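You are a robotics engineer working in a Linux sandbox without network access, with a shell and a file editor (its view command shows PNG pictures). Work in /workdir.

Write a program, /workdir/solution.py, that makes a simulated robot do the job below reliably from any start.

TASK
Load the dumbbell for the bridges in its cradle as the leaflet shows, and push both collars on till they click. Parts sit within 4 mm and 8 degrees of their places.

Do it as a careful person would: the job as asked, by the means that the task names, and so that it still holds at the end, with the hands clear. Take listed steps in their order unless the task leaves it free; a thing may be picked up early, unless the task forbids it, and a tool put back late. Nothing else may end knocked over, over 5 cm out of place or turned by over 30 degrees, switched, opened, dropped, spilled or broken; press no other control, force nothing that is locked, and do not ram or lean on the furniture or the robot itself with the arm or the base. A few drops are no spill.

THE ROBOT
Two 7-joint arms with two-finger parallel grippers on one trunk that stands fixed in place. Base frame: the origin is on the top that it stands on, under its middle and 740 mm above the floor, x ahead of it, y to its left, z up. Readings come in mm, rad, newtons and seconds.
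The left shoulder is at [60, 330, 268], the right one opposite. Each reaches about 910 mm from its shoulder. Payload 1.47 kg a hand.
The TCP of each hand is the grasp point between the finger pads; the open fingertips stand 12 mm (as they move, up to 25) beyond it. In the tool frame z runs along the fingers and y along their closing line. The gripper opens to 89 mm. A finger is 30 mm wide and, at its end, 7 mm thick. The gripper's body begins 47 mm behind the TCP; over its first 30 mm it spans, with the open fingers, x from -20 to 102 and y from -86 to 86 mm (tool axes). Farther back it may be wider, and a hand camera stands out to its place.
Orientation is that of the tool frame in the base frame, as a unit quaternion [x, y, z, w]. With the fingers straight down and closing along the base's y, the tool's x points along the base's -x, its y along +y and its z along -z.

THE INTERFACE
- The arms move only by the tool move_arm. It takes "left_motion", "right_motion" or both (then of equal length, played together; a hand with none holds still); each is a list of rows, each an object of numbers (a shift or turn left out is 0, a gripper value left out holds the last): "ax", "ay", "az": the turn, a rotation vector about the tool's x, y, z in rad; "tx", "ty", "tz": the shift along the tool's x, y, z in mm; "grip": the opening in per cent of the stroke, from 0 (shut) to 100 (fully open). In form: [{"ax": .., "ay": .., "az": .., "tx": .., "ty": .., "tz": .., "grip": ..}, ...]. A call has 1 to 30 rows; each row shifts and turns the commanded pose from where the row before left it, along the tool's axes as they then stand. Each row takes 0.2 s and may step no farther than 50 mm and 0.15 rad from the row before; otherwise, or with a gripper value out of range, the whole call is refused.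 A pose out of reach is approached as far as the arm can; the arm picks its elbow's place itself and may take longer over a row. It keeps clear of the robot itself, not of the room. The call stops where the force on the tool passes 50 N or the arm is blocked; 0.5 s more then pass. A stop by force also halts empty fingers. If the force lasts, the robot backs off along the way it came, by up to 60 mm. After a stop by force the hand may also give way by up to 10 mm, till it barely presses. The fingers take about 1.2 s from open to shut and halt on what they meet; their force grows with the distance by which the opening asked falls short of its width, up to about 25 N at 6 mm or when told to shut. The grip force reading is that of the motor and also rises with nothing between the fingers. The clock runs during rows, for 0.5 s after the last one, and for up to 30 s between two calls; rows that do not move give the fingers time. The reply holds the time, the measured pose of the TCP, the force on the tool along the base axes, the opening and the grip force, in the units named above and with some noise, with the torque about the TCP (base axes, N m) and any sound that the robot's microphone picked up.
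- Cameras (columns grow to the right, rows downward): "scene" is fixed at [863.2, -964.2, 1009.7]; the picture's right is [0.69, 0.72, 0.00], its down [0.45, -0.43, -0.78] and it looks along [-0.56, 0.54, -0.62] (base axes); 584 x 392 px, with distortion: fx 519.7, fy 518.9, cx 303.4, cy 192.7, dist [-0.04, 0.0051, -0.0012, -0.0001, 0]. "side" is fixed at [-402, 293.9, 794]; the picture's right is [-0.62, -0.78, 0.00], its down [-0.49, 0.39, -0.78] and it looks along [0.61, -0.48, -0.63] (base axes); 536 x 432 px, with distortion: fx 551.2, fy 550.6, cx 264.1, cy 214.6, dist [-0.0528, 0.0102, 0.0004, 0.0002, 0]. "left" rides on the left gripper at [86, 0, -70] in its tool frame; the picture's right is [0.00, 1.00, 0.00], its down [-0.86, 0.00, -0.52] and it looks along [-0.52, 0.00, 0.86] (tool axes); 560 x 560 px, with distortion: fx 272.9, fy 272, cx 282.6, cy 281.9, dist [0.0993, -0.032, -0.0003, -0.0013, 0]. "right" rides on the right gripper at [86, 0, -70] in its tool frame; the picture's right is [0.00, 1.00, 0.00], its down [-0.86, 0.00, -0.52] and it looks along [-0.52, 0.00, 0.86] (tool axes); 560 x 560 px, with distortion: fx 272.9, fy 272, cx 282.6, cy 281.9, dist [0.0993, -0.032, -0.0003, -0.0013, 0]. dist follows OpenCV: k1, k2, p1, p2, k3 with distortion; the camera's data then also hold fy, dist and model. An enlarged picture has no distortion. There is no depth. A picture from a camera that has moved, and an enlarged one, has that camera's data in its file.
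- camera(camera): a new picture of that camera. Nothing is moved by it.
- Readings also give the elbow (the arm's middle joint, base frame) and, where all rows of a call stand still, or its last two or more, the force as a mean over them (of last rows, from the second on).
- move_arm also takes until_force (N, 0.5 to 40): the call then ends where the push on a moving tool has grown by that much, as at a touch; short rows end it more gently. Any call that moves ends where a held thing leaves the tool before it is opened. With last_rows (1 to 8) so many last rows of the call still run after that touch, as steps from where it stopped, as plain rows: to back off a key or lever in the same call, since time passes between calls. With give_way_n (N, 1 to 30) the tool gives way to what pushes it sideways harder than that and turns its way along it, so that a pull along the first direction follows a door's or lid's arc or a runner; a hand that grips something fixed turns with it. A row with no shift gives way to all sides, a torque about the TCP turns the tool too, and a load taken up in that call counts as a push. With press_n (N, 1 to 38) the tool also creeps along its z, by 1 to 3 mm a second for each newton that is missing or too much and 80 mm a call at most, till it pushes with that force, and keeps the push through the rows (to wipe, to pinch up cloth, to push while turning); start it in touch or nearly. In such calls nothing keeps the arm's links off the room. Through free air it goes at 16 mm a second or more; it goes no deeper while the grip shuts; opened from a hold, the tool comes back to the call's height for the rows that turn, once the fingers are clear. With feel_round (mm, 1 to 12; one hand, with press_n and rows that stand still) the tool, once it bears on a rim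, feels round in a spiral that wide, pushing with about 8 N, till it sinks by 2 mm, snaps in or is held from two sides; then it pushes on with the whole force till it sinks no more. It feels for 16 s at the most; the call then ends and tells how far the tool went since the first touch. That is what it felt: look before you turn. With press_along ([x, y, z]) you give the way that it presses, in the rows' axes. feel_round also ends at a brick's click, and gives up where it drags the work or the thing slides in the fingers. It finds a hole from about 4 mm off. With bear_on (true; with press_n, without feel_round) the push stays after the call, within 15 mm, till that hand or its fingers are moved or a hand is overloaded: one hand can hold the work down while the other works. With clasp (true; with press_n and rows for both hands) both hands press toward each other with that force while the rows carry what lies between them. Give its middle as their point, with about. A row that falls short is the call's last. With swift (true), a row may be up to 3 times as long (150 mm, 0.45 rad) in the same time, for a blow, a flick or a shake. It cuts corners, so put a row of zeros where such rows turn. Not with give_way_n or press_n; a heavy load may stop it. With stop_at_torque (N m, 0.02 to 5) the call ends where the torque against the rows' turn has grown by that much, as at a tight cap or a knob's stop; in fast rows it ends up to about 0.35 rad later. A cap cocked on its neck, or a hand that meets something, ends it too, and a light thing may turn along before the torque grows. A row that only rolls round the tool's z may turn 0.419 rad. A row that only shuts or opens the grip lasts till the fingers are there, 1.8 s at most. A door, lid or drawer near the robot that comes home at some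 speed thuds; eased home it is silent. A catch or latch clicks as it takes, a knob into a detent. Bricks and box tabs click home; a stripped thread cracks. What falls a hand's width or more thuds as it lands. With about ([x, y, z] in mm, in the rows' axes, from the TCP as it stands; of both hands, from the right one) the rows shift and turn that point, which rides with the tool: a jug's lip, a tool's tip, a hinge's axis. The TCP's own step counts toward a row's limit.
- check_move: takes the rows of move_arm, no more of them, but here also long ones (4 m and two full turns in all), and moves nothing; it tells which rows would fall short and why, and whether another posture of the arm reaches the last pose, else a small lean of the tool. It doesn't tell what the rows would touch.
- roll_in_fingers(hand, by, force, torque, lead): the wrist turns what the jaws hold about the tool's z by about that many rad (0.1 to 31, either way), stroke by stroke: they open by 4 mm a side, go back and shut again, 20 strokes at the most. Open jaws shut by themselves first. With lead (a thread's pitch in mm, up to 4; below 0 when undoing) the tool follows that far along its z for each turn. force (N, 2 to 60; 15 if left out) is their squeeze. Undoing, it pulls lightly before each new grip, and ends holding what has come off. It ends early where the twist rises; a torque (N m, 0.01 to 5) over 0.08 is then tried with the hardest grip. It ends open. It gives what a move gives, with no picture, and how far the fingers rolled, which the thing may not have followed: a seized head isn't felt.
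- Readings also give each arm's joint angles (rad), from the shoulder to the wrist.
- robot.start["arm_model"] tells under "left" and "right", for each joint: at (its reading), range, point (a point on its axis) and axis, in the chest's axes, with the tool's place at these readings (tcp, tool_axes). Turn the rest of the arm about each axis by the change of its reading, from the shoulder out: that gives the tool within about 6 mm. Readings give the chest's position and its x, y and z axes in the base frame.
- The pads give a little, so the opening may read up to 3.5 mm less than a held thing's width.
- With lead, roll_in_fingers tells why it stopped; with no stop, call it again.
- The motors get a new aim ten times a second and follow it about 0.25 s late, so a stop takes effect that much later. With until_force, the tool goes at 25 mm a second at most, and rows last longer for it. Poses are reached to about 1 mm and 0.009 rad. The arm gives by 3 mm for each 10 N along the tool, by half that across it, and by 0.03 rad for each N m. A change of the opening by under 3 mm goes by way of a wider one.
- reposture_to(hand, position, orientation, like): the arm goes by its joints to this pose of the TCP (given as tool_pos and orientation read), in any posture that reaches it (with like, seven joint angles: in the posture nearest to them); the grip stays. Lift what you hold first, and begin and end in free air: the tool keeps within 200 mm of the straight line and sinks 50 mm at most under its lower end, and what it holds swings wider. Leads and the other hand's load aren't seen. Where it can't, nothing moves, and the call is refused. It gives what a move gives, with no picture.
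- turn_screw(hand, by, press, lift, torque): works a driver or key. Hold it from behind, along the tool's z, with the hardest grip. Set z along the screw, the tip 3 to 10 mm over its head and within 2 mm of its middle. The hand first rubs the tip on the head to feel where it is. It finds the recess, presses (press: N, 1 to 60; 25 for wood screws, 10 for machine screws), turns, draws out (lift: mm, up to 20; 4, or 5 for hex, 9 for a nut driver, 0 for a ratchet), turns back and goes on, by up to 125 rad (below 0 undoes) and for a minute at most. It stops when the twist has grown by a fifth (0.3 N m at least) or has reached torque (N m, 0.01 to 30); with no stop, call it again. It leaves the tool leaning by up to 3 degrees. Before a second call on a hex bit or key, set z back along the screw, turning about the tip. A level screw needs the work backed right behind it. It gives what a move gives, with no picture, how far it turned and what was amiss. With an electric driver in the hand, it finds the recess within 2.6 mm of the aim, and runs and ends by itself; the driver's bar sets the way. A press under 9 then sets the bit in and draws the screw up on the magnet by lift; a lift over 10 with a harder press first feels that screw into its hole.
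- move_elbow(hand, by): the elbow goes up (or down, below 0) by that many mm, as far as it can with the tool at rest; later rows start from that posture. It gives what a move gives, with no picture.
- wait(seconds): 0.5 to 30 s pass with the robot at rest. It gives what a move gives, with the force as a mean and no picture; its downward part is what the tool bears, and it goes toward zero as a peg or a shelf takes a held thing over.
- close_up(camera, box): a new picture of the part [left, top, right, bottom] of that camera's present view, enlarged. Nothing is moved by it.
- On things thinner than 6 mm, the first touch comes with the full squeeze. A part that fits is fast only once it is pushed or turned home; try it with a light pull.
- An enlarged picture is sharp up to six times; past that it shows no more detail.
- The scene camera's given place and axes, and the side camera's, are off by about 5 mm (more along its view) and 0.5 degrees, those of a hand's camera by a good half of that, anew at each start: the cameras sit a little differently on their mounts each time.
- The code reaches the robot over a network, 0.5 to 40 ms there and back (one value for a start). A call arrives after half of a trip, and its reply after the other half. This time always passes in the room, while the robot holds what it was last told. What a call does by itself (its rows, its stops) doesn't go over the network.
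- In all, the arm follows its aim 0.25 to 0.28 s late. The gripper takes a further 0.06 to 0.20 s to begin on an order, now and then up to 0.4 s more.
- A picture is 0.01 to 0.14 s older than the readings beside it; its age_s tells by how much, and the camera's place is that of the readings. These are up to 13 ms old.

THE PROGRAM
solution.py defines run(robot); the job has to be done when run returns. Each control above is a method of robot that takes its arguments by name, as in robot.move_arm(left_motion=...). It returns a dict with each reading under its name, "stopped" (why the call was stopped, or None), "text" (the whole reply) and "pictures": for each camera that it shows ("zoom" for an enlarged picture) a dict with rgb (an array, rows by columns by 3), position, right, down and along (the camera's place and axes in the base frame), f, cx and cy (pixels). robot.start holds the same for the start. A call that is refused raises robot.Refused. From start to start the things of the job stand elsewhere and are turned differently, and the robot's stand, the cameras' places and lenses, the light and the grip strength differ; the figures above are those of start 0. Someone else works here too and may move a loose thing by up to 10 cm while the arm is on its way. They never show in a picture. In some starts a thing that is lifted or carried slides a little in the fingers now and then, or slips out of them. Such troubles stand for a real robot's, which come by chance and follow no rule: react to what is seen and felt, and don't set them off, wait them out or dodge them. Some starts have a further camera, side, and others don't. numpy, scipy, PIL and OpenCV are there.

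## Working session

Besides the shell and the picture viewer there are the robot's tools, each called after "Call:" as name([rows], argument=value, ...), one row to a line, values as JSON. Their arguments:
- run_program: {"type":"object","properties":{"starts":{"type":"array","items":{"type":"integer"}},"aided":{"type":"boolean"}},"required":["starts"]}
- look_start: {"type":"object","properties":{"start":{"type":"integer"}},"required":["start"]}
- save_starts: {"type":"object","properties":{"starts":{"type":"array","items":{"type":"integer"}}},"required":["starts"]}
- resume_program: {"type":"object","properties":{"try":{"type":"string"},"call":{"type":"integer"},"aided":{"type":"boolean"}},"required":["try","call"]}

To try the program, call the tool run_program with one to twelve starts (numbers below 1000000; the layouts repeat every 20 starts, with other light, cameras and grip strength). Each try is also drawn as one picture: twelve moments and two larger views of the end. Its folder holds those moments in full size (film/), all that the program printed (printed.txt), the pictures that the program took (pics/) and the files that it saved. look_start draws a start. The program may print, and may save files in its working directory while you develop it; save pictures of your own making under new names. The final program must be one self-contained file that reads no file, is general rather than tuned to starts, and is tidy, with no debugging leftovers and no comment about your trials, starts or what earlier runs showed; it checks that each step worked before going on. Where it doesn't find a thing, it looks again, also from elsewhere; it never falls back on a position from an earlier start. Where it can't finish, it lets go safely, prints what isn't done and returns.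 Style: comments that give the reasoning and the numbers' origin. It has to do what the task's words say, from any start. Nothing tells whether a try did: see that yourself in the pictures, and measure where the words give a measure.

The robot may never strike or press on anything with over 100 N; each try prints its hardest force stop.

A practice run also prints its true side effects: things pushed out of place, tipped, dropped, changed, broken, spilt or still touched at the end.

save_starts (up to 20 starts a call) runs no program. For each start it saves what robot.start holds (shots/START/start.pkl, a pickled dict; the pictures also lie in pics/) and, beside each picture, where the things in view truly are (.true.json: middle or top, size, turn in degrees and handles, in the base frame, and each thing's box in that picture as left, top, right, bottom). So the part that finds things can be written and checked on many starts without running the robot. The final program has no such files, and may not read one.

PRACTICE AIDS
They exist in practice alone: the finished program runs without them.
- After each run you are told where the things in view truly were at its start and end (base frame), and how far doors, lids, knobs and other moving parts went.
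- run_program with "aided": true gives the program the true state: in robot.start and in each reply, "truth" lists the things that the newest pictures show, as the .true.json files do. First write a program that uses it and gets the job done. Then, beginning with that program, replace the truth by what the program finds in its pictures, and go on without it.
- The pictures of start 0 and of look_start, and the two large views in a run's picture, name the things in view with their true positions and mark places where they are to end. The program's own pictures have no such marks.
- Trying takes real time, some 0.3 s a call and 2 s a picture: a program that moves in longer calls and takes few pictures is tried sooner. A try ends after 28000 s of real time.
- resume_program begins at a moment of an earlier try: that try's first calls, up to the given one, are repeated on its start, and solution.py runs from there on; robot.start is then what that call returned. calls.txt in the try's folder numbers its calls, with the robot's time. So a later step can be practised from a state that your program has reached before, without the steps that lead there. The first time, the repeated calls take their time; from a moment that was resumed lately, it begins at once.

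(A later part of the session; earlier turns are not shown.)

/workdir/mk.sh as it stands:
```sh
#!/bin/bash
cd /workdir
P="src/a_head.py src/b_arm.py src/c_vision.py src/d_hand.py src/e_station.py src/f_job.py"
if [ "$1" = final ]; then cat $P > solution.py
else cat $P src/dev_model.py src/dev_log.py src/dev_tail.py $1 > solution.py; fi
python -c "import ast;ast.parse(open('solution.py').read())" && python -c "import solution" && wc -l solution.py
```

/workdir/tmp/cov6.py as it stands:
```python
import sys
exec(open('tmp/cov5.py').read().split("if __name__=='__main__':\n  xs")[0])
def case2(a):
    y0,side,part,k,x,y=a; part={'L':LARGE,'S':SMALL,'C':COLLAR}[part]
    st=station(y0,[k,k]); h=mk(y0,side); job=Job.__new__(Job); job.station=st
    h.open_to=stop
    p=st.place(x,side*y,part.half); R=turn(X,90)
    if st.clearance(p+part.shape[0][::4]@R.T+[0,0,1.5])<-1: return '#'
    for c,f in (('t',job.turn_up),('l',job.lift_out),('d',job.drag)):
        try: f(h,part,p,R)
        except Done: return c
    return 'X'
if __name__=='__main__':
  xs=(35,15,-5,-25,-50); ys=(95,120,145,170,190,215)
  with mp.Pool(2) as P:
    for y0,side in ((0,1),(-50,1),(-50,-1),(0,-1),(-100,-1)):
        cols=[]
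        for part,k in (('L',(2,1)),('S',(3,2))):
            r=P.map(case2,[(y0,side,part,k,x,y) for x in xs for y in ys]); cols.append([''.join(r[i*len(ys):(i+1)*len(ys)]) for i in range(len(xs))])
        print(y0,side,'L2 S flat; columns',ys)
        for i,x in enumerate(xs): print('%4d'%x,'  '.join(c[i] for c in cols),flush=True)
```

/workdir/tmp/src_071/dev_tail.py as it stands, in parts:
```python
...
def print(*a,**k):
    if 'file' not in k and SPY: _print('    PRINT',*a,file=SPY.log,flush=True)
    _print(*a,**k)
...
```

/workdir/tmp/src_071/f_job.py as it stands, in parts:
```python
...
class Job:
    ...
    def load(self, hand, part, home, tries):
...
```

```bash
cd /workdir && cat tmp/sg.py | head -60; cat src/d_hand.py
```

```text
import sys,pickle; sys.path.insert(0,".")
exec(''.join(open('src/%s.py'%n).read() for n in 'a_head b_arm c_vision d_hand e_station f_job dev_model'.split()))
class H: pass
def mk(y0,side):
    h=H(); h.side=side; h.name='left' if side>0 else 'right'; h.linkage=Linkage(ARM_MODEL[h.name],[0,0,268]); h.has_tried=lambda *a:False; h.tried=[]; return h
def station(y0,done):
    st=Station(np.array([124.6,y0,0]),np.eye(3),[mk(y0,s).linkage.shoulder for s in (1,-1)])
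    st.add_bar()
    for side,(gone,loaded) in zip((1,-1),done):
        h=mk(y0,side)
        items=[(q,st.place(x,side*y,q.height)) for q,x,y in((LARGE,123,186),(LARGE,123,232),(SMALL,121,278),(COLLAR,118.5,324))]
        st.add_rack(side,items); st.stock=[i for i in st.stock if not any(i is j for j in items[:gone])]
        st.loaded+=[(q,st.on_axis(h,home)) for q,home in STEPS[:loaded]]
    return st
if __name__=='__main__':
  for y0,side,part,p,done in ((-100,-1,LARGE,(84,-244,48),[(1,1),(2,1)]),(-100,1,SMALL,(77,43,38),[(3,2),(2,2)])):
    st=station(y0,done); h=mk(y0,side); p=np.array(p,float)
    st.boxes[4]=(st.local(np.zeros(3))+(-110,-30,80),st.local(np.zeros(3))+(80,30,118))
    res=[]
    for lean in range(10,61,5):
      for ang in range(-10,91,10):   # where on the rim, from the top forward
        for depth in (10,14,20):
            R=attitude(180,lean); opening=part.width+8
            tipc=p+(part.radius-depth)*np.array([math.sin(math.radians(ang)),0,math.cos(math.radians(ang))])
            tcp=tipc-fingertip(part.width)*R[:,2]
            room=st.clearance(sweep(gripper(opening),[(tcp-80*R[:,2],R),(tcp,R),(tcp+60*X,R)]))
            cr=205-np.linalg.norm((tcp-250*R[:,2]-h.linkage.shoulder)[:2])
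            res.append((round(room-max(cr-10,0),1),round(room,1),round(cr),lean,ang,depth,tcp.round()))
    res.sort(key=lambda r:-r[0]); print(part.name); [print(r) for r in res[:8]]


class Part:
    """A ring that goes on the bar. Its own y is its axis.

    height is that of its middle when it stands in the rack; held is where its middle is to lie in
    the tool's axes, with the fingers on its faces or across its rim.
    """

    def __init__(self, name, colour, radius, half, bevel, height, held, across):
        self.name, self.colour, self.radius, self.half, self.height = name, colour, radius, half, height
        self.held, self.across = np.array(held, float), across
        self.width = 2 * (radius if across else half)
        self.turn = turn(Z, 90 if across else 0)  # its own axes in the tool's
        self.shape = [disc(radius, half, bevel)]
        self.shade = blueness if colour == "blue" else redness

    def mask(self, rgb):
        """Its colour, in a picture where the table is a grey of 140.

        There the wooden racks reach a redness of 0.2, orange lies at 0.3 to 0.55 and red beyond;
        glints on steel reach a blueness of 0.45, and the blue plates lie above 0.65.
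        """
        red, blue = redness(rgb), blueness(rgb)
        if self.colour == "blue":
            return blue > 0.55
        is_red = (red > 0.5) & (red > -0.72 * blue)
        if self.colour == "red":
            return is_red
        return (red > 0.27) & (blue < -0.55) & ~ndimage.binary_dilation(is_red, iterations=3)

    def spots(self, view, z, hidden=False):
        """The middles of the patches of its colour and of about its size, taken to be at height z."""
        mask = ndimage.binary_closing(self.mask(view.rgb) & ~np.asarray(hidden), iterations=2)
        labels = ndimage.label(mask)[0]
        found = []
        for i, (rows, columns) in enumerate(ndimage.find_objects(labels), 1):
            p = view.at_height([(columns.start + columns.stop - 1) / 2, (rows.start + rows.stop - 1) / 2], z)
            area = (labels[rows, columns] == i).sum() / view.scale(p) ** 2
            if area > 1.5 * self.radius * self.half:  # edge-on it covers 4 x radius x half
                found.append(p)
        return found

    def patch(self, view, near):
        """Its colour as a shade for a search, blurred by 2 mm to bridge the search's steps."""
        return ndimage.gaussian_filter(0.5 * self.mask(view.rgb), 2 * view.scale(near))

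    def locate(self, views, hidden, near):
        """Its pose, however it stands or lies within 30 mm of near, and the share of outline that fits."""
        shades = [np.where(known, np.nan, self.patch(view, near)) for view, known in zip(views, hidden)]
        turns = [turn(Z, yaw) @ turn(X, 90 - tilt)  # about 16 degrees apart
                 for tilt, count, span in ((0, 1, 360), (20, 8, 360), (40, 15, 360), (58, 20, 360),
                                           (74, 22, 360), (90, 12, 180))
                 for yaw in np.arange(count) * span / count]
        p = np.r_[near[:2], 35]
        for half, step in ((30, 6), (9, 3)):
            p, R = search(views, shades, self.shape, grid(p, half, half, half, step), turns, solid=False)
        # A collar looks much the same at many tilts, so lying flat is always tried as well.
        fits = [fit(views, self.shape, self.shade, *guess, [5, 5, 5, 10, 10, 10], [7, 5, 3, 2, 1.5, 1.5])
                for guess in ((p, R), (np.r_[p[:2], self.half], turns[0]))]
        p, R, share = max(fits, key=lambda found: found[2])
        sunk = min((p + self.shape[0] @ R.T)[:, 2].min(), 0)  # nothing lies lower than the table
        return p - sunk * Z, R, share

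    def depth(self, held):
        """How far the fingertips reach onto it: past a plate's rim, or past a collar's widest."""
        return fingertip(self.width) - held[2] + (0 if self.across else self.radius)


# A plate is held by its faces, so high that the fingertips (25 mm past the TCP) pass 5 mm clear of
# the sleeve. A collar is held across its rim, as deep as the rack's top lets the fingertips go.
LARGE = Part("large plate", "blue", 48, 5.5, 1.8, height=53, held=(9, 0, 43), across=False)
SMALL = Part("small plate", "orange", 38, 4.5, 1.0, height=43, held=(9, 0, 43), across=False)
COLLAR = Part("collar", "red", 22, 10, 2.3, height=37, held=(0, 0, 12.5), across=True)


class Hand(Arm):
    """An arm with the camera on its gripper."""

    def __init__(self, robot, name):
        super().__init__(robot, name)
        self.mount, self.gain = np.zeros(6), 1.0
        self.lens = View(robot.start["pictures"][name], self.mount)
        self.lens_pose = self.p, self.R
        self.trail = []  # the poses by which what it holds came from its place
        self.tried = []  # the grips chosen since it last carried something

    def look(self, point=None, radius=0.0):
        """A picture taken at rest: the whole view, or radius mm round a point."""
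        self.feel()
        size = min(self.lens.rgb.shape[:2])
        middle, half = np.full(2, size / 2), size / 2
        if point is not None:
            p, R = self.lens_pose
            point = p + R @ self.R.T @ (point - self.p)  # where the first picture would show it
            half = np.clip(abs(radius * self.lens.scale(point)), size / 12, size / 2)
            middle = np.clip(self.lens.pixels(point), half, size - half)
        box = [int(v) for v in (*(middle - half), *(middle + half))]
        return View(self.robot.close_up(camera=self.name, box=box)["pictures"]["zoom"], self.mount, self.gain)

    def where(self, point):
        return self.p + self.R @ point

    def has_tried(self, p, R):
        """Whether it has failed with a grip within 15 mm and 20 degrees of this one."""
        return any(np.linalg.norm(p - at) < 15 and np.linalg.norm(rotvec(axes.T @ R)) < 0.35
                   for at, axes in self.tried)

    def holds(self, width):
        """The pads give, so the opening reads up to 3.5 mm under the width that it holds."""
        return width - 4.5 < self.width < width + 2

    def check_hold(self, width):
        if not self.holds(width):
            self.trail = []
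            raise Again("it slipped out of the fingers")

    def reach_in(self, p, back=40):
        """Come along the fingers to p, the last part gently."""
        forward = self.aim[1][:, 2]
        self.line(p - back * forward)
        self.settle(p - back * forward)
        if not self.shift(back * forward, step=6, touch=8) and (p - self.p) @ forward > 4:
            raise Again("the fingers met something on their way in")

    def take(self, p, width):
        """Bring the TCP to p and close on a thing that wide."""
        self.reach_in(p)
        self.trail = [(self.p, self.aim[1])]
        self.open_to(0)
        if not self.holds(width):
            self.trail = []
            raise Again("the fingers did not close on it")

    def carry(self, width, p, R=None):
        arrived = self.line(p, R, step=5, touch=20)  # well over the weight that comes on in lifting
        self.check_hold(width)
        if not arrived and np.linalg.norm(p - self.p) > 10:
            raise Again("the way was blocked")
        self.trail.append((self.p, self.aim[1]))
        self.tried = []

    def release(self, opening, back):
        self.trail = []
        self.open_to(opening)
        self.shift(-back * self.R[:, 2], step=15)

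    def rise(self):
        """Up from the table, the longer part by the joints: in rows the elbow would swing out."""
        self.shift(30 * Z, step=6)
        self.travel([*self.aim[0][:2], 190], self.aim[1])

    def let_go(self):
        """Put back what it holds by the way that it came, and get clear."""
        for p, R in reversed(self.trail):
            if self.line(self.aim[0] + p - self.p, R, step=5, touch=8):
                self.settle(p)
        self.release(self.width + 10, 90 if self.p[2] < 180 else 0)
```

```bash
cd /workdir && cat tmp/cov5.py | head -30; (time python tmp/cov6.py > tmp/cov6_after.txt 2>&1); cp src/e_station.py tmp/e_new.py; cp tmp/src_071/e_station.py src/e_station.py; python tmp/cov6.py > tmp/cov6_before.txt 2>&1; cp tmp/e_new.py src/e_station.py; paste tmp/cov6_before.txt tmp/cov6_after.txt
```

```text
exec(open('tmp/sg.py').read().split("if __name__=='__main__':\n  for")[0])
import multiprocessing as mp, traceback
class Done(Exception): pass
def stop(*a,**k): raise Done()
def case(a):
    y0,side,part,flat,x,y=a; part={'L':LARGE,'S':SMALL,'C':COLLAR}[part]
    k={LARGE:(2,1),SMALL:(3,2),COLLAR:(4,3)}[part]
    st=station(y0,[k,k]); h=mk(y0,side); job=Job.__new__(Job); job.station=st
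    h.open_to=stop
    p=st.place(x,side*y,part.half if flat else part.radius); R=turn(X,90) if flat else np.eye(3)
    if st.clearance(p+part.shape[0][::4]@R.T+[0,0,1.5])<-1: return '#'
    for c,f in (('.',job.pick),('p',job.pull_out),('t',job.turn_up),('l',job.lift_out),('d',job.drag)):
        try: f(h,part,p,R)
        except Done: return c
    return 'X'
if __name__=='__main__':
  xs=(122,30,5,-20,-45,-80); ys=(75,135,160,185,210)
  with mp.Pool(2) as P:
    for y0,side in ((-50,1),(-50,-1),(0,-1),(-100,-1)):
        cols=[]
        for part,flat in (('S',1),('C',1)):
            r=P.map(case,[(y0,side,part,flat,x,y) for x in xs for y in ys]); cols.append([''.join(r[i*len(ys):(i+1)*len(ys)]) for i in range(len(xs))])
        print(y0,side,'S C flat; columns',ys)
        for i,x in enumerate(xs): print('%4d'%x,'  '.join(c[i] for c in cols),flush=True)
0 1 L2 S flat; columns (95, 120, 145, 170, 190, 215)	0 1 L2 S flat; columns (95, 120, 145, 170, 190, 215)
  35 #d####  Xdl###	  35 #d####  Xdd###
  15 #ddddd  XXdllt	  15 #Xdddd  XXdllt
  -5 #XXddd  XXXltt	  -5 #XXddd  XXXltt
 -25 #XXddd  XXXXtt	 -25 #XXXdX  XXXXtt
 -50 #XXXdX  XXXXlX	 -50 #XXXXX  XXXXlX
-50 1 L2 S flat; columns (95, 120, 145, 170, 190, 215)	-50 1 L2 S flat; columns (95, 120, 145, 170, 190, 215)
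  35 #d####  Xdl###	  35 #d####  Xdl###
  15 #ddddd  Xddldt	  15 #ddddd  Xddldt
  -5 #XXddd  XXXltt	  -5 #XXddd  XXXltt
 -25 #XXddd  XXXltt	 -25 #XXddd  XXXltt
 -50 ##XXdd  ##Xltt	 -50 ##XXXd  ##XXtt
-50 -1 L2 S flat; columns (95, 120, 145, 170, 190, 215)	-50 -1 L2 S flat; columns (95, 120, 145, 170, 190, 215)
  35 #d####  Xdl###	  35 #d####  Xdd###
  15 #dddd#  XXdddt	  15 #Xddd#  XXdddt
  -5 #XXd##  XXXdt#	  -5 #XXd##  XXXdt#
 -25 #XXd##  XXXX##	 -25 #XXX##  XXXX##
 -50 #XX###  XXXX##	 -50 #XX###  XXXX##
0 -1 L2 S flat; columns (95, 120, 145, 170, 190, 215)	0 -1 L2 S flat; columns (95, 120, 145, 170, 190, 215)
  35 #d####  Xdl###	  35 #d####  Xdl###
  15 #ddddd  XXdllt	  15 #Xdddd  XXdllt
  -5 #XXddd  XXXltt	  -5 #XXddd  XXXltt
 -25 #XXddd  XXXltt	 -25 #XXddd  XXXltt
 -50 #XXXdd  XXlXtd	 -50 #XXXdd  XXlXtX
-100 -1 L2 S flat; columns (95, 120, 145, 170, 190, 215)	-100 -1 L2 S flat; columns (95, 120, 145, 170, 190, 215)
  35 #d####  Xdd###	  35 #d####  Xdd###
  15 #dd###  Xdd###	  15 #dd###  Xdd###
  -5 #X####  XXX###	  -5 #X####  XXX###
 -25 #X####  XX####	 -25 #X####  XX####
 -50 ######  XX####	 -50 ######  XX####
real	4m56.056s
user	9m5.414s
sys	0m0.234s
```

```bash
cd /workdir && ./mk.sh final && awk 'length>120' solution.py | wc -l && grep -nE "truth|open\(|debug|dev_|start [0-9]" solution.py; cp solution.py tmp/final_072.py; rm -rf tmp/src_072; cp -r src tmp/src_072; ls runs | tail -12
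```

```text
1310 solution.py
0
068_start526
068_start527
068_start528
068_start529
069_start528
070_start528
071_start600
071_start601
071_start604
071_start605
071_start611
071_start617
```

Call:
run_program(starts=[530,531,532,533,534,535,536,537,538,539], aided=false)

```text
start 530: the program ran to its end; ended at 581 s after 384 calls; force stops 0; side effects: none; picture: runs/072_start530/film.png
truly, at the start (base frame, mm): dumbbell bar middle [256.0, -48.0, 20.0], turned -178.0 degrees; large weight plate middle [248.0, 136.0, 53.0], turned 180.0 degrees; large weight plate middle [248.0, 182.0, 53.0], turned 180.0 degrees; small weight plate middle [247.0, 228.0, 43.0], turned 180.0 degrees; large weight plate middle [247.0, -236.0, 53.0], turned 180.0 degrees; large weight plate middle [247.0, -282.0, 53.0], turned 180.0 degrees; small weight plate middle [243.0, -328.0, 43.0], turned 0.0 degrees; lock collar middle [243.0, 274.0, 37.0], turned 180.0 degrees; lock collar middle [243.0, -374.0, 37.0], turned 0.0 degrees; leaflet middle [419.0, -69.0, 133.0], turned -90.0 degrees
truly, at the end (base frame, mm): dumbbell bar middle [124.0, -49.0, 62.0], turned 180.0 degrees; large weight plate middle [125.0, 21.0, 60.0], turned 180.0 degrees; large weight plate middle [124.0, 32.0, 60.0], turned 180.0 degrees; small weight plate middle [124.0, 42.0, 60.0], turned 180.0 degrees; large weight plate middle [124.0, -120.0, 60.0], turned 180.0 degrees; large weight plate middle [124.0, -131.0, 60.0], turned 180.0 degrees; small weight plate middle [124.0, -141.0, 61.0], turned 180.0 degrees; lock collar middle [125.0, 58.0, 62.0], turned 0.0 degrees; lock collar middle [124.0, -157.0, 62.0], turned 180.0 degrees; leaflet middle [419.0, -69.0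, 133.0], turned -90.0 degrees
The dumbbell is loaded, and both collars clicked.

start 531: the program ran to its end; ended at 596 s after 391 calls; force stops 0; side effects: none; picture: runs/072_start531/film.png
truly, at the start (base frame, mm): dumbbell bar middle [234.0, 34.0, 20.0], turned -164.0 degrees; large weight plate middle [248.0, 186.0, 53.0], turned 180.0 degrees; large weight plate middle [248.0, 232.0, 53.0], turned -180.0 degrees; small weight plate middle [247.0, 278.0, 43.0], turned 180.0 degrees; large weight plate middle [248.0, -186.0, 53.0], turned 180.0 degrees; large weight plate middle [248.0, -232.0, 53.0], turned 180.0 degrees; small weight plate middle [243.0, -278.0, 43.0], turned 0.0 degrees; lock collar middle [243.0, 324.0, 37.0], turned 180.0 degrees; lock collar middle [243.0, -324.0, 37.0], turned 0.0 degrees; leaflet middle [416.0, 0.0, 133.0], turned -90.0 degrees; leaflet middle [671.0, 0.0, 133.0], turned 90.0 degrees
truly, at the end (base frame, mm): dumbbell bar middle [124.0, 1.0, 62.0], turned 180.0 degrees; large weight plate middle [124.0, 71.0, 60.0], turned 180.0 degrees; large weight plate middle [124.0, 82.0, 60.0], turned 180.0 degrees; small weight plate middle [124.0, 92.0, 60.0], turned 180.0 degrees; large weight plate middle [124.0, -70.0, 60.0], turned -180.0 degrees; large weight plate middle [124.0, -81.0, 60.0], turned -180.0 degrees; small weight plate middle [124.0, -91.0, 61.0], turned 180.0 degrees; lock collar middle [124.0, 109.0, 62.0], turned 0.0 degrees; lock collar middle [124.0, -107.0, 62.0], turned 180.0 degrees; leaflet middle [416.0, 0.0, 133.0], turned -90.0 degrees
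The dumbbell is loaded, and both collars clicked.

start 532: the program ran to its end; ended at 678 s after 445 calls; force stops 1, the hardest at 50 N; side effects: none; picture: runs/072_start532/film.png
truly, at the start (base frame, mm): dumbbell bar middle [264.0, -43.0, 20.0], turned 172.0 degrees; large weight plate middle [248.0, 136.0, 53.0], turned 180.0 degrees; large weight plate middle [248.0, 182.0, 53.0], turned -180.0 degrees; small weight plate middle [247.0, 228.0, 43.0], turned 180.0 degrees; large weight plate middle [248.0, -236.0, 53.0], turned 180.0 degrees; large weight plate middle [248.0, -282.0, 53.0], turned 180.0 degrees; small weight plate middle [243.0, -328.0, 43.0], turned 0.0 degrees; lock collar middle [243.0, 274.0, 37.0], turned 180.0 degrees; lock collar middle [243.0, -374.0, 37.0], turned 0.0 degrees; leaflet middle [416.0, -50.0, 133.0], turned -90.0 degrees; leaflet middle [671.0, -50.0, 133.0], turned 90.0 degrees
truly, at the end (base frame, mm): dumbbell bar middle [124.0, -50.0, 62.0], turned 180.0 degrees; large weight plate middle [125.0, 21.0, 60.0], turned 180.0 degrees; large weight plate middle [125.0, 32.0, 60.0], turned 180.0 degrees; small weight plate middle [125.0, 42.0, 60.0], turned 180.0 degrees; large weight plate middle [124.0, -120.0, 60.0], turned 180.0 degrees; large weight plate middle [124.0, -131.0, 60.0], turned 180.0 degrees; small weight plate middle [124.0, -141.0, 60.0], turned -180.0 degrees; lock collar middle [125.0, 58.0, 62.0], turned 0.0 degrees; lock collar middle [124.0, -157.0, 62.0], turned 0.0 degrees; leaflet middle [416.0, -50.0, 133.0], turned -90.0 degrees
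the right collar at 106 mm: the fingers did not close on it
the right collar at 106 mm: the collar first had to be moved to where it can be gripped
The dumbbell is loaded, and both collars clicked.

start 533: the program ran to its end; ended at 581 s after 379 calls; force stops 0; side effects: none; picture: runs/072_start533/film.png
truly, at the start (base frame, mm): dumbbell bar middle [227.0, -24.0, 20.0], turned -180.0 degrees; large weight plate middle [248.0, 136.0, 53.0], turned 180.0 degrees; large weight plate middle [248.0, 182.0, 53.0], turned 180.0 degrees; small weight plate middle [247.0, 228.0, 43.0], turned 180.0 degrees; large weight plate middle [247.0, -236.0, 53.0], turned 180.0 degrees; large weight plate middle [247.0, -282.0, 53.0], turned 180.0 degrees; small weight plate middle [243.0, -328.0, 43.0], turned 0.0 degrees; lock collar middle [243.0, 274.0, 37.0], turned 180.0 degrees; lock collar middle [243.0, -374.0, 37.0], turned 0.0 degrees; leaflet middle [414.0, -35.0, 133.0], turned -91.0 degrees; leaflet middle [671.0, -50.0, 133.0], turned 90.0 degrees
truly, at the end (base frame, mm): dumbbell bar middle [124.0, -50.0, 62.0], turned 180.0 degrees; large weight plate middle [124.0, 20.0, 60.0], turned 180.0 degrees; large weight plate middle [124.0, 31.0, 60.0], turned 180.0 degrees; small weight plate middle [124.0, 41.0, 60.0], turned 180.0 degrees; large weight plate middle [124.0, -121.0, 60.0], turned 180.0 degrees; large weight plate middle [124.0, -132.0, 60.0], turned 180.0 degrees; small weight plate middle [124.0, -142.0, 61.0], turned 180.0 degrees; lock collar middle [124.0, 58.0, 62.0], turned 0.0 degrees; lock collar middle [124.0, -158.0, 62.0], turned 180.0 degrees; leaflet middle [414.0, -35.0, 133.0], turned -91.0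 degrees
The dumbbell is loaded, and both collars clicked.

start 534: the program ran to its end; ended at 579 s after 374 calls; force stops 0; side effects: none; picture: runs/072_start534/film.png
truly, at the start (base frame, mm): dumbbell bar middle [248.0, -20.0, 20.0], turned -170.0 degrees; large weight plate middle [248.0, 186.0, 53.0], turned 180.0 degrees; large weight plate middle [248.0, 232.0, 53.0], turned 180.0 degrees; small weight plate middle [247.0, 278.0, 43.0], turned 180.0 degrees; large weight plate middle [248.0, -186.0, 53.0], turned 180.0 degrees; large weight plate middle [247.0, -232.0, 53.0], turned 180.0 degrees; small weight plate middle [243.0, -278.0, 43.0], turned 0.0 degrees; lock collar middle [243.0, 324.0, 37.0], turned 180.0 degrees; lock collar middle [243.0, -324.0, 37.0], turned 0.0 degrees; leaflet middle [412.0, -23.0, 133.0], turned -91.0 degrees; leaflet middle [671.0, 0.0, 133.0], turned 90.0 degrees
truly, at the end (base frame, mm): dumbbell bar middle [124.0, 2.0, 62.0], turned -180.0 degrees; large weight plate middle [124.0, 72.0, 60.0], turned -180.0 degrees; large weight plate middle [124.0, 83.0, 60.0], turned -180.0 degrees; small weight plate middle [124.0, 93.0, 60.0], turned -180.0 degrees; large weight plate middle [124.0, -69.0, 60.0], turned -180.0 degrees; large weight plate middle [124.0, -80.0, 60.0], turned -180.0 degrees; small weight plate middle [124.0, -90.0, 60.0], turned -180.0 degrees; lock collar middle [124.0, 110.0, 62.0], turned 0.0 degrees; lock collar middle [124.0, -106.0, 62.0], turned -180.0 degrees; leaflet middle [412.0, -23.0, 133.0], turned -91.0 degrees
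The dumbbell is loaded, and both collars clicked.

start 535: the program ran to its end; ended at 576 s after 374 calls; force stops 0; side effects: none; picture: runs/072_start535/film.png
truly, at the start (base frame, mm): dumbbell bar middle [223.0, -66.0, 20.0], turned -170.0 degrees; large weight plate middle [248.0, 136.0, 53.0], turned 180.0 degrees; large weight plate middle [248.0, 182.0, 53.0], turned 180.0 degrees; small weight plate middle [247.0, 228.0, 43.0], turned 180.0 degrees; large weight plate middle [247.0, -236.0, 53.0], turned 180.0 degrees; large weight plate middle [247.0, -282.0, 53.0], turned 180.0 degrees; small weight plate middle [243.0, -328.0, 43.0], turned 0.0 degrees; lock collar middle [243.0, 274.0, 37.0], turned 180.0 degrees; lock collar middle [243.0, -374.0, 37.0], turned 0.0 degrees; leaflet middle [413.0, -67.0, 133.0], turned -89.0 degrees; leaflet middle [671.0, -50.0, 133.0], turned 90.0 degrees
truly, at the end (base frame, mm): dumbbell bar middle [124.0, -50.0, 62.0], turned -180.0 degrees; large weight plate middle [124.0, 21.0, 60.0], turned 180.0 degrees; large weight plate middle [124.0, 32.0, 60.0], turned 180.0 degrees; small weight plate middle [124.0, 42.0, 60.0], turned 180.0 degrees; large weight plate middle [124.0, -120.0, 60.0], turned -180.0 degrees; large weight plate middle [124.0, -131.0, 60.0], turned -180.0 degrees; small weight plate middle [124.0, -141.0, 61.0], turned -180.0 degrees; lock collar middle [124.0, 58.0, 62.0], turned 0.0 degrees; lock collar middle [124.0, -157.0, 62.0], turned -180.0 degrees; leaflet middle [413.0, -67.0, 133.0], turned -89.0 degrees
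The dumbbell is loaded, and both collars clicked.

start 536: the program ran to its end; ended at 592 s after 386 calls; force stops 0; side effects: none; picture: runs/072_start536/film.png
truly, at the start (base frame, mm): dumbbell bar middle [274.0, -26.0, 20.0], turned -180.0 degrees; large weight plate middle [248.0, 136.0, 53.0], turned 180.0 degrees; large weight plate middle [248.0, 182.0, 53.0], turned -180.0 degrees; small weight plate middle [247.0, 228.0, 43.0], turned 180.0 degrees; large weight plate middle [248.0, -236.0, 53.0], turned 180.0 degrees; large weight plate middle [248.0, -282.0, 53.0], turned 180.0 degrees; small weight plate middle [243.0, -328.0, 43.0], turned 0.0 degrees; lock collar middle [243.0, 274.0, 37.0], turned 180.0 degrees; lock collar middle [243.0, -374.0, 37.0], turned 0.0 degrees; leaflet middle [416.0, -50.0, 133.0], turned -90.0 degrees; leaflet middle [671.0, -50.0, 133.0], turned 90.0 degrees
truly, at the end (base frame, mm): dumbbell bar middle [124.0, -50.0, 62.0], turned -180.0 degrees; large weight plate middle [124.0, 21.0, 60.0], turned -180.0 degrees; large weight plate middle [124.0, 32.0, 60.0], turned -180.0 degrees; small weight plate middle [124.0, 42.0, 60.0], turned -180.0 degrees; large weight plate middle [124.0, -120.0, 60.0], turned -180.0 degrees; large weight plate middle [124.0, -131.0, 60.0], turned -180.0 degrees; small weight plate middle [124.0, -141.0, 61.0], turned -180.0 degrees; lock collar middle [124.0, 58.0, 62.0], turned 0.0 degrees; lock collar middle [124.0, -157.0, 62.0], turned -180.0 degrees; leaflet middle [416.0, -50.0, 133.0], turned -90.0 degrees
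The dumbbell is loaded, and both collars clicked.

start 537: the program ran to its end; ended at 745 s after 494 calls; force stops 0; side effects: none; picture: runs/072_start537/film.png
truly, at the start (base frame, mm): dumbbell bar middle [221.0, -67.0, 20.0], turned -161.0 degrees; large weight plate middle [248.0, 86.0, 53.0], turned 180.0 degrees; large weight plate middle [248.0, 132.0, 53.0], turned -180.0 degrees; small weight plate middle [247.0, 178.0, 43.0], turned 180.0 degrees; large weight plate middle [248.0, -286.0, 53.0], turned 180.0 degrees; large weight plate middle [248.0, -332.0, 53.0], turned 180.0 degrees; small weight plate middle [243.0, -378.0, 43.0], turned 0.0 degrees; lock collar middle [243.0, 224.0, 37.0], turned 180.0 degrees; lock collar middle [243.0, -424.0, 37.0], turned 0.0 degrees; leaflet middle [418.0, -86.0, 133.0], turned -91.0 degrees; leaflet middle [671.0, -100.0, 133.0], turned 90.0 degrees
truly, at the end (base frame, mm): dumbbell bar middle [124.0, -100.0, 62.0], turned -180.0 degrees; large weight plate middle [124.0, -29.0, 60.0], turned -180.0 degrees; large weight plate middle [124.0, -18.0, 60.0], turned -180.0 degrees; small weight plate middle [124.0, -8.0, 60.0], turned -180.0 degrees; large weight plate middle [124.0, -170.0, 61.0], turned -180.0 degrees; large weight plate middle [124.0, -181.0, 61.0], turned -180.0 degrees; small weight plate middle [125.0, -191.0, 61.0], turned -180.0 degrees; lock collar middle [124.0, 8.0, 62.0], turned 0.0 degrees; lock collar middle [125.0, -207.0, 62.0], turned -180.0 degrees; leaflet middle [418.0, -86.0, 133.0], turned -91.0 degrees
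the left collar at 106 mm: it slid down to the fingertips
the left collar at 106 mm: the fingers did not close on it
the left collar at 106 mm: the collar first had to be moved to where it can be gripped
The dumbbell is loaded, and both collars clicked.

start 538: the program ran to its end; ended at 833 s after 540 calls; force stops 0; side effects: none; picture: runs/072_start538/film.png
truly, at the start (base frame, mm): dumbbell bar middle [216.0, -37.0, 20.0], turned -177.0 degrees; large weight plate middle [248.0, 136.0, 53.0], turned 180.0 degrees; large weight plate middle [248.0, 182.0, 53.0], turned 180.0 degrees; small weight plate middle [247.0, 228.0, 43.0], turned 180.0 degrees; large weight plate middle [247.0, -236.0, 53.0], turned 180.0 degrees; large weight plate middle [247.0, -282.0, 53.0], turned 180.0 degrees; small weight plate middle [243.0, -328.0, 43.0], turned 0.0 degrees; lock collar middle [243.0, 274.0, 37.0], turned 180.0 degrees; lock collar middle [243.0, -374.0, 37.0], turned 0.0 degrees; leaflet middle [416.0, -50.0, 133.0], turned -90.0 degrees; leaflet middle [671.0, -50.0, 133.0], turned 90.0 degrees
truly, at the end (base frame, mm): dumbbell bar middle [124.0, -50.0, 62.0], turned 180.0 degrees; large weight plate middle [124.0, 21.0, 60.0], turned 180.0 degrees; large weight plate middle [124.0, 32.0, 60.0], turned 180.0 degrees; small weight plate middle [125.0, 42.0, 60.0], turned 180.0 degrees; large weight plate middle [124.0, -120.0, 60.0], turned 180.0 degrees; large weight plate middle [124.0, -131.0, 60.0], turned 180.0 degrees; small weight plate middle [124.0, -141.0, 61.0], turned 0.0 degrees; lock collar middle [125.0, 58.0, 62.0], turned 0.0 degrees; lock collar middle [124.0, -158.0, 62.0], turned 180.0 degrees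; leaflet middle [416.0, -50.0, 133.0], turned -90.0 degrees
the right large plate at 70 mm: it slipped out of the fingers
the right large plate at 70 mm: the large plate first had to be moved to where it can be gripped
the right small plate at 91 mm: it slipped out of the fingers
the left collar at 106 mm: it slid down to the fingertips
the left collar at 106 mm: the collar first had to be moved to where it can be gripped
The dumbbell is loaded, and both collars clicked.

start 539: the program ran to its end; ended at 574 s after 366 calls; force stops 0; side effects: none; picture: runs/072_start539/film.png
truly, at the start (base frame, mm): dumbbell bar middle [215.0, -33.0, 20.0], turned 177.0 degrees; large weight plate middle [248.0, 136.0, 53.0], turned 180.0 degrees; large weight plate middle [248.0, 182.0, 53.0], turned -180.0 degrees; small weight plate middle [247.0, 228.0, 43.0], turned 180.0 degrees; large weight plate middle [248.0, -236.0, 53.0], turned 180.0 degrees; large weight plate middle [248.0, -282.0, 53.0], turned 180.0 degrees; small weight plate middle [243.0, -328.0, 43.0], turned 0.0 degrees; lock collar middle [243.0, 274.0, 37.0], turned 180.0 degrees; lock collar middle [243.0, -374.0, 37.0], turned 0.0 degrees; leaflet middle [416.0, -50.0, 133.0], turned -90.0 degrees; leaflet middle [671.0, -50.0, 133.0], turned 90.0 degrees
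truly, at the end (base frame, mm): dumbbell bar middle [124.0, -50.0, 62.0], turned 180.0 degrees; large weight plate middle [124.0, 21.0, 60.0], turned 180.0 degrees; large weight plate middle [124.0, 32.0, 60.0], turned 180.0 degrees; small weight plate middle [124.0, 42.0, 60.0], turned 180.0 degrees; large weight plate middle [124.0, -120.0, 60.0], turned 180.0 degrees; large weight plate middle [124.0, -131.0, 60.0], turned 180.0 degrees; small weight plate middle [124.0, -141.0, 61.0], turned 180.0 degrees; lock collar middle [124.0, 58.0, 62.0], turned 0.0 degrees; lock collar middle [124.0, -158.0, 62.0], turned 180.0 degrees; leaflet middle [416.0, -50.0, 133.0], turned -90.0 degrees
The dumbbell is loaded, and both collars clicked.
```

```bash
cd /workdir; ls runs/072_start532; grep -n -i -E "stop|force" runs/072_start532/calls.txt | head -20; sed -n 1,3p runs/072_start532/calls.txt; cat runs/072_start532/printed.txt
```

```text
calls.txt
film
film.png
pics
printed.txt
solution.py
1 0.8 s move_arm
2 2.2 s move_arm
3 6.6 s reposture_to
the right collar at 106 mm: the fingers did not close on it
the right collar at 106 mm: the collar first had to be moved to where it can be gripped
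The dumbbell is loaded, and both collars clicked.
```

View /workdir/runs/072_start532/film.png

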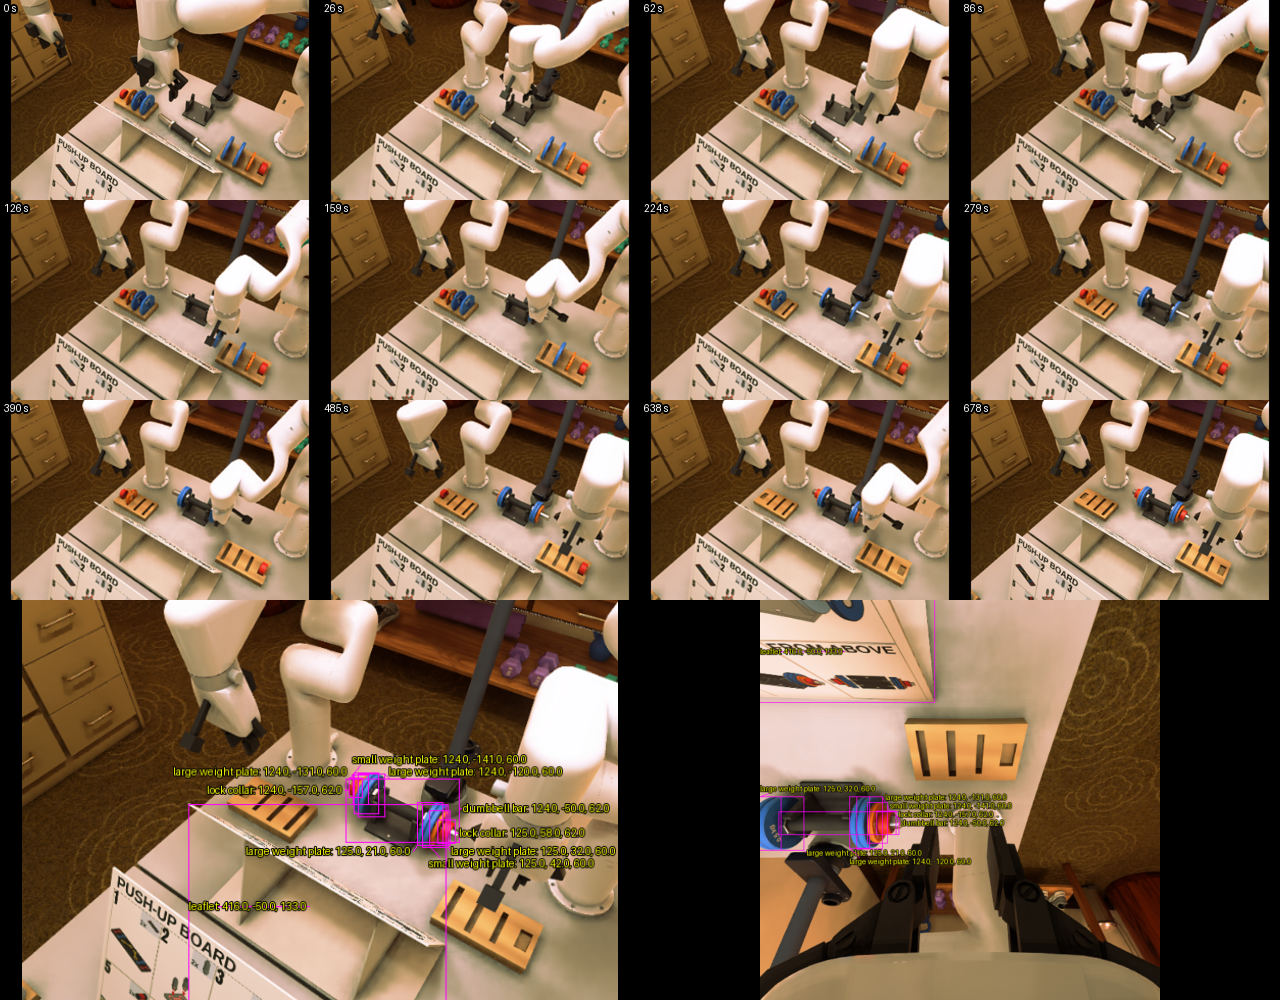

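```bash
cd /workdir && awk '$2>478 && $2<610' runs/072_start532/calls.txt | tr '\n' ';' | cut -c1-4000; echo; ls runs/072_start532/pics | grep png | tail -40 | tr '\n' ' '; ls runs/072_start532/film
```

```text
314 479.6 s reposture_to;315 481.0 s wait;316 481.0 s close_up;317 483.4 s reposture_to;318 484.7 s wait;319 484.8 s close_up;320 487.4 s reposture_to;321 488.7 s wait;322 488.7 s close_up;323 496.6 s move_arm;324 499.2 s reposture_to;325 500.6 s wait;326 500.6 s close_up;327 501.6 s move_arm;328 502.3 s move_arm;329 503.1 s move_arm;330 503.9 s move_arm;331 506.0 s move_arm;332 507.4 s move_arm;333 509.8 s move_arm;334 516.3 s move_arm;335 518.6 s move_arm;336 520.2 s move_arm;337 522.4 s move_arm;338 523.9 s move_arm;339 525.2 s wait;340 526.1 s move_arm;341 527.3 s move_arm;342 528.9 s move_arm;343 530.4 s reposture_to;344 531.3 s move_arm;345 532.0 s move_arm;346 533.5 s reposture_to;347 534.8 s wait;348 534.8 s close_up;349 538.1 s reposture_to;350 539.4 s wait;351 539.4 s close_up;352 542.3 s reposture_to;353 543.6 s wait;354 543.6 s close_up;355 546.2 s reposture_to;356 547.5 s wait;357 547.5 s close_up;358 552.3 s move_arm;359 556.7 s reposture_to;360 558.0 s wait;361 558.0 s close_up;362 559.0 s move_arm;363 559.8 s move_arm;364 561.9 s move_arm;365 563.8 s move_arm;366 566.9 s move_arm;367 568.2 s wait;368 568.3 s close_up;369 570.6 s move_arm;370 571.9 s wait;371 571.9 s close_up;372 572.9 s move_arm;373 578.0 s move_arm;374 579.3 s wait;375 579.4 s close_up;376 580.2 s move_arm;377 581.5 s wait;378 584.3 s move_arm;379 585.6 s wait;380 586.8 s move_arm;381 588.3 s move_arm;382 589.4 s reposture_to;383 590.5 s move_arm;384 591.7 s move_arm;385 592.5 s move_arm;386 593.2 s move_arm;387 594.0 s move_arm;388 596.1 s move_arm;389 598.3 s move_arm;390 599.3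 s move_arm;391 601.0 s move_arm;392 603.0 s reposture_to;393 604.9 s reposture_to;394 606.4 s move_arm;395 608.1 s reposture_to;396 609.7 s reposture_to;

138_zoom.png 146_zoom.png 149_zoom.png 154_zoom.png 177_zoom.png 187_zoom.png 190_zoom.png 195_zoom.png 218_zoom.png 226_zoom.png 230_zoom.png 234_zoom.png 261_zoom.png 271_zoom.png 274_zoom.png 279_zoom.png 304_zoom.png 312_zoom.png 315_zoom.png 319_zoom.png 346_zoom.png 356_zoom.png 359_zoom.png 363_zoom.png 366_zoom.png 370_zoom.png 393_zoom.png 396_zoom.png 400_zoom.png 403_zoom.png 407_zoom.png 414_zoom.png 417_zoom.png 422_zoom.png 446_zoom.png 455_zoom.png 459_zoom.png 464_zoom.png 486_zoom.png 493_zoom.png 00_0s.png
01_26s.png
02_62s.png
03_86s.png
04_126s.png
05_159s.png
06_224s.png
07_279s.png
08_390s.png
09_485s.png
10_638s.png
11_678s.png
```

```bash
cd /workdir && python - <<'E'
from PIL import Image, ImageDraw
import json
ns=[346,356,359,363,366,370,393,396,400,403,407,414]
W=Image.new('RGB',(4*330,3*330))
for i,n in enumerate(ns):
    im=Image.open(f'runs/072_start532/pics/{n}_zoom.png').convert('RGB').resize((330,330))
    j=json.load(open(f'runs/072_start532/pics/{n}_zoom.json'))
    ImageDraw.Draw(im).text((4,4),f"{n} {j.get('position')}",fill=(255,255,0))
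    W.paste(im,(i%4*330,i//4*330))
W.save('tmp/m532.png')
E
awk '$2>440 && $2<480' runs/072_start532/calls.txt | tr '\n' ';'
```

```text
287 442.6 s reposture_to;288 443.8 s move_arm;289 444.9 s move_arm;290 445.7 s move_arm;291 446.4 s move_arm;292 448.6 s move_arm;293 451.7 s move_arm;294 452.5 s move_arm;295 453.4 s move_arm;296 455.2 s move_arm;297 457.3 s reposture_to;298 459.2 s reposture_to;299 460.9 s move_arm;300 462.6 s reposture_to;301 464.1 s reposture_to;302 465.4 s wait;303 465.4 s close_up;304 466.4 s move_arm;305 467.2 s move_arm;306 467.9 s move_arm;307 470.1 s move_arm;308 471.0 s move_arm;309 471.8 s move_arm;310 473.7 s move_arm;311 476.1 s reposture_to;312 477.4 s wait;313 477.5 s close_up;314 479.6 s reposture_to;
```

View /workdir/tmp/m532.png

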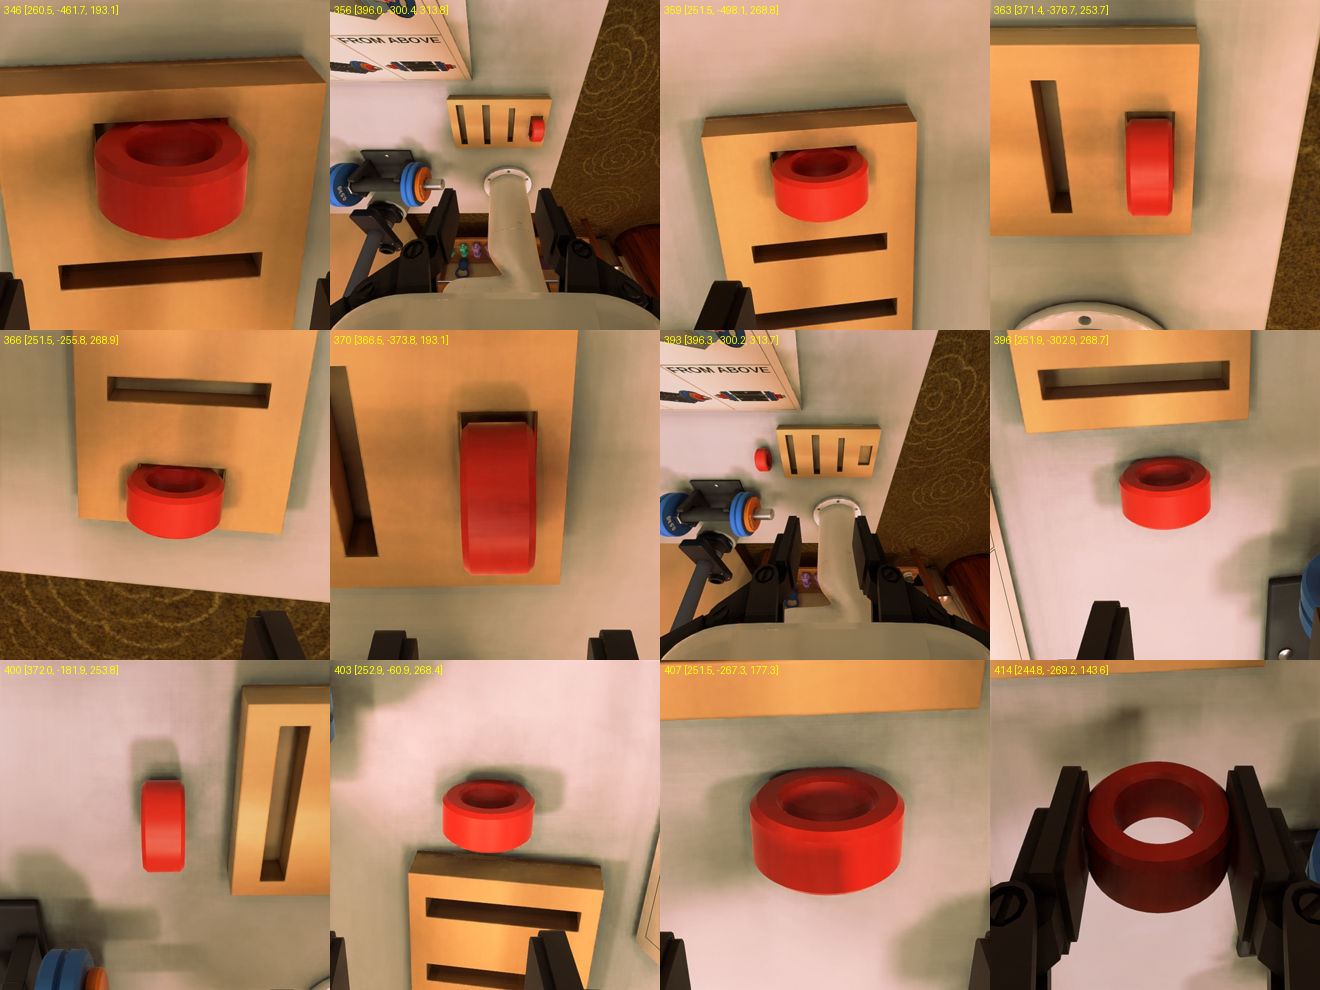

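```bash
cd /workdir && cat > solution.py <<'E'
def run(robot):
    print(robot.start["stopped"]); print(robot.start["text"][:1500])
E
```

```text
(no output)
```

Call:
resume_program(try="072_start532", call=308)

```text
start 532: the program ran to its end; ended at 471 s after 0 calls; force stops 1, the hardest at 50 N; side effects: bell collar right is still touched; picture: runs/073_start532/film.png
truly, at the start (base frame, mm): dumbbell bar middle [264.0, -43.0, 20.0], turned 172.0 degrees; large weight plate middle [248.0, 136.0, 53.0], turned 180.0 degrees; large weight plate middle [248.0, 182.0, 53.0], turned -180.0 degrees; small weight plate middle [247.0, 228.0, 43.0], turned 180.0 degrees; large weight plate middle [248.0, -236.0, 53.0], turned 180.0 degrees; large weight plate middle [248.0, -282.0, 53.0], turned 180.0 degrees; small weight plate middle [243.0, -328.0, 43.0], turned 0.0 degrees; lock collar middle [243.0, 274.0, 37.0], turned 180.0 degrees; lock collar middle [243.0, -374.0, 37.0], turned 0.0 degrees; leaflet middle [416.0, -50.0, 133.0], turned -90.0 degrees; leaflet middle [671.0, -50.0, 133.0], turned 90.0 degrees
truly, at the end (base frame, mm): dumbbell bar middle [124.0, -50.0, 62.0], turned 180.0 degrees; large weight plate middle [124.0, 21.0, 60.0], turned 180.0 degrees; large weight plate middle [124.0, 32.0, 60.0], turned 180.0 degrees; small weight plate middle [125.0, 42.0, 60.0], turned 180.0 degrees; large weight plate middle [125.0, -120.0, 60.0], turned 180.0 degrees; large weight plate middle [125.0, -131.0, 60.0], turned 180.0 degrees; small weight plate middle [124.0, -141.0, 61.0], turned 180.0 degrees; lock collar middle [243.0, 274.0, 37.0], turned -180.0 degrees; lock collar middle [249.0, -374.0,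 41.0], turned -1.0 degrees; leaflet middle [416.0, -50.0, 133.0], turned -90.0 degrees
stopped in row 1 (right hand): the force on the tool passed its limit at 50 N (the readings are from after the stop); the commanded pose is now the measured one
time: 471.0
left_tool_pos: [299.9, 200.1, 260.2]
left_orientation: [0.996, -0.001, -0.087, 0.001]
left_ft_force: [0.0, -0.4, 0.1]
left_mean force: [0.25, -0.36, -0.07]
left_moment: [-0.02, 0.01, -0.02]
left_width: 32.0
left_gripper_force: 0.0
left_joint angles: [-0.251, -0.679, 0.532, 2.426, 0.351, 1.511, 0.094]
left_elbow: [-78.6, 267.7, 525.2]
right_tool_pos: [250.8, -374.5, 48.9]
right_orientation: [0.708, -0.705, -0.031, 0.031]
right_ft_force: [-1.9, -1.8, 4.4]
right_mean force: [4.21, -0.07, -8.6]
right_moment: [0.02, -0.01, 0.02]
right_width: 47.9
right_gripper_force: 0.0
right_joint angles: [-0.22, -0.569, 0.01, 3.122, -0.023, 0.674, 1.372]
right_elbow: [-51.3, -303.7, 541.9]
right joints allow a turn about the tool's z of: [1.92, -5.236]
chest position: [-0.1, 0.3, 268.0]
chest axes: [[1.0, 0.0, 0.0001], [0.0, 1.0, -0.0001], [-0.0001, 0.0001, 1.0]]
stops so far: 1, the hardest at 50 N
stopped in row 1 (right hand): the force on the tool passed its limit at 50 N (the readings are from after the stop); the commanded pose is now the measured one
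```

```bash
cd /workdir && cp tmp/final_072.py solution.py && cmp solution.py runs/072_start532/solution.py && echo restored
```

```text
restored
```

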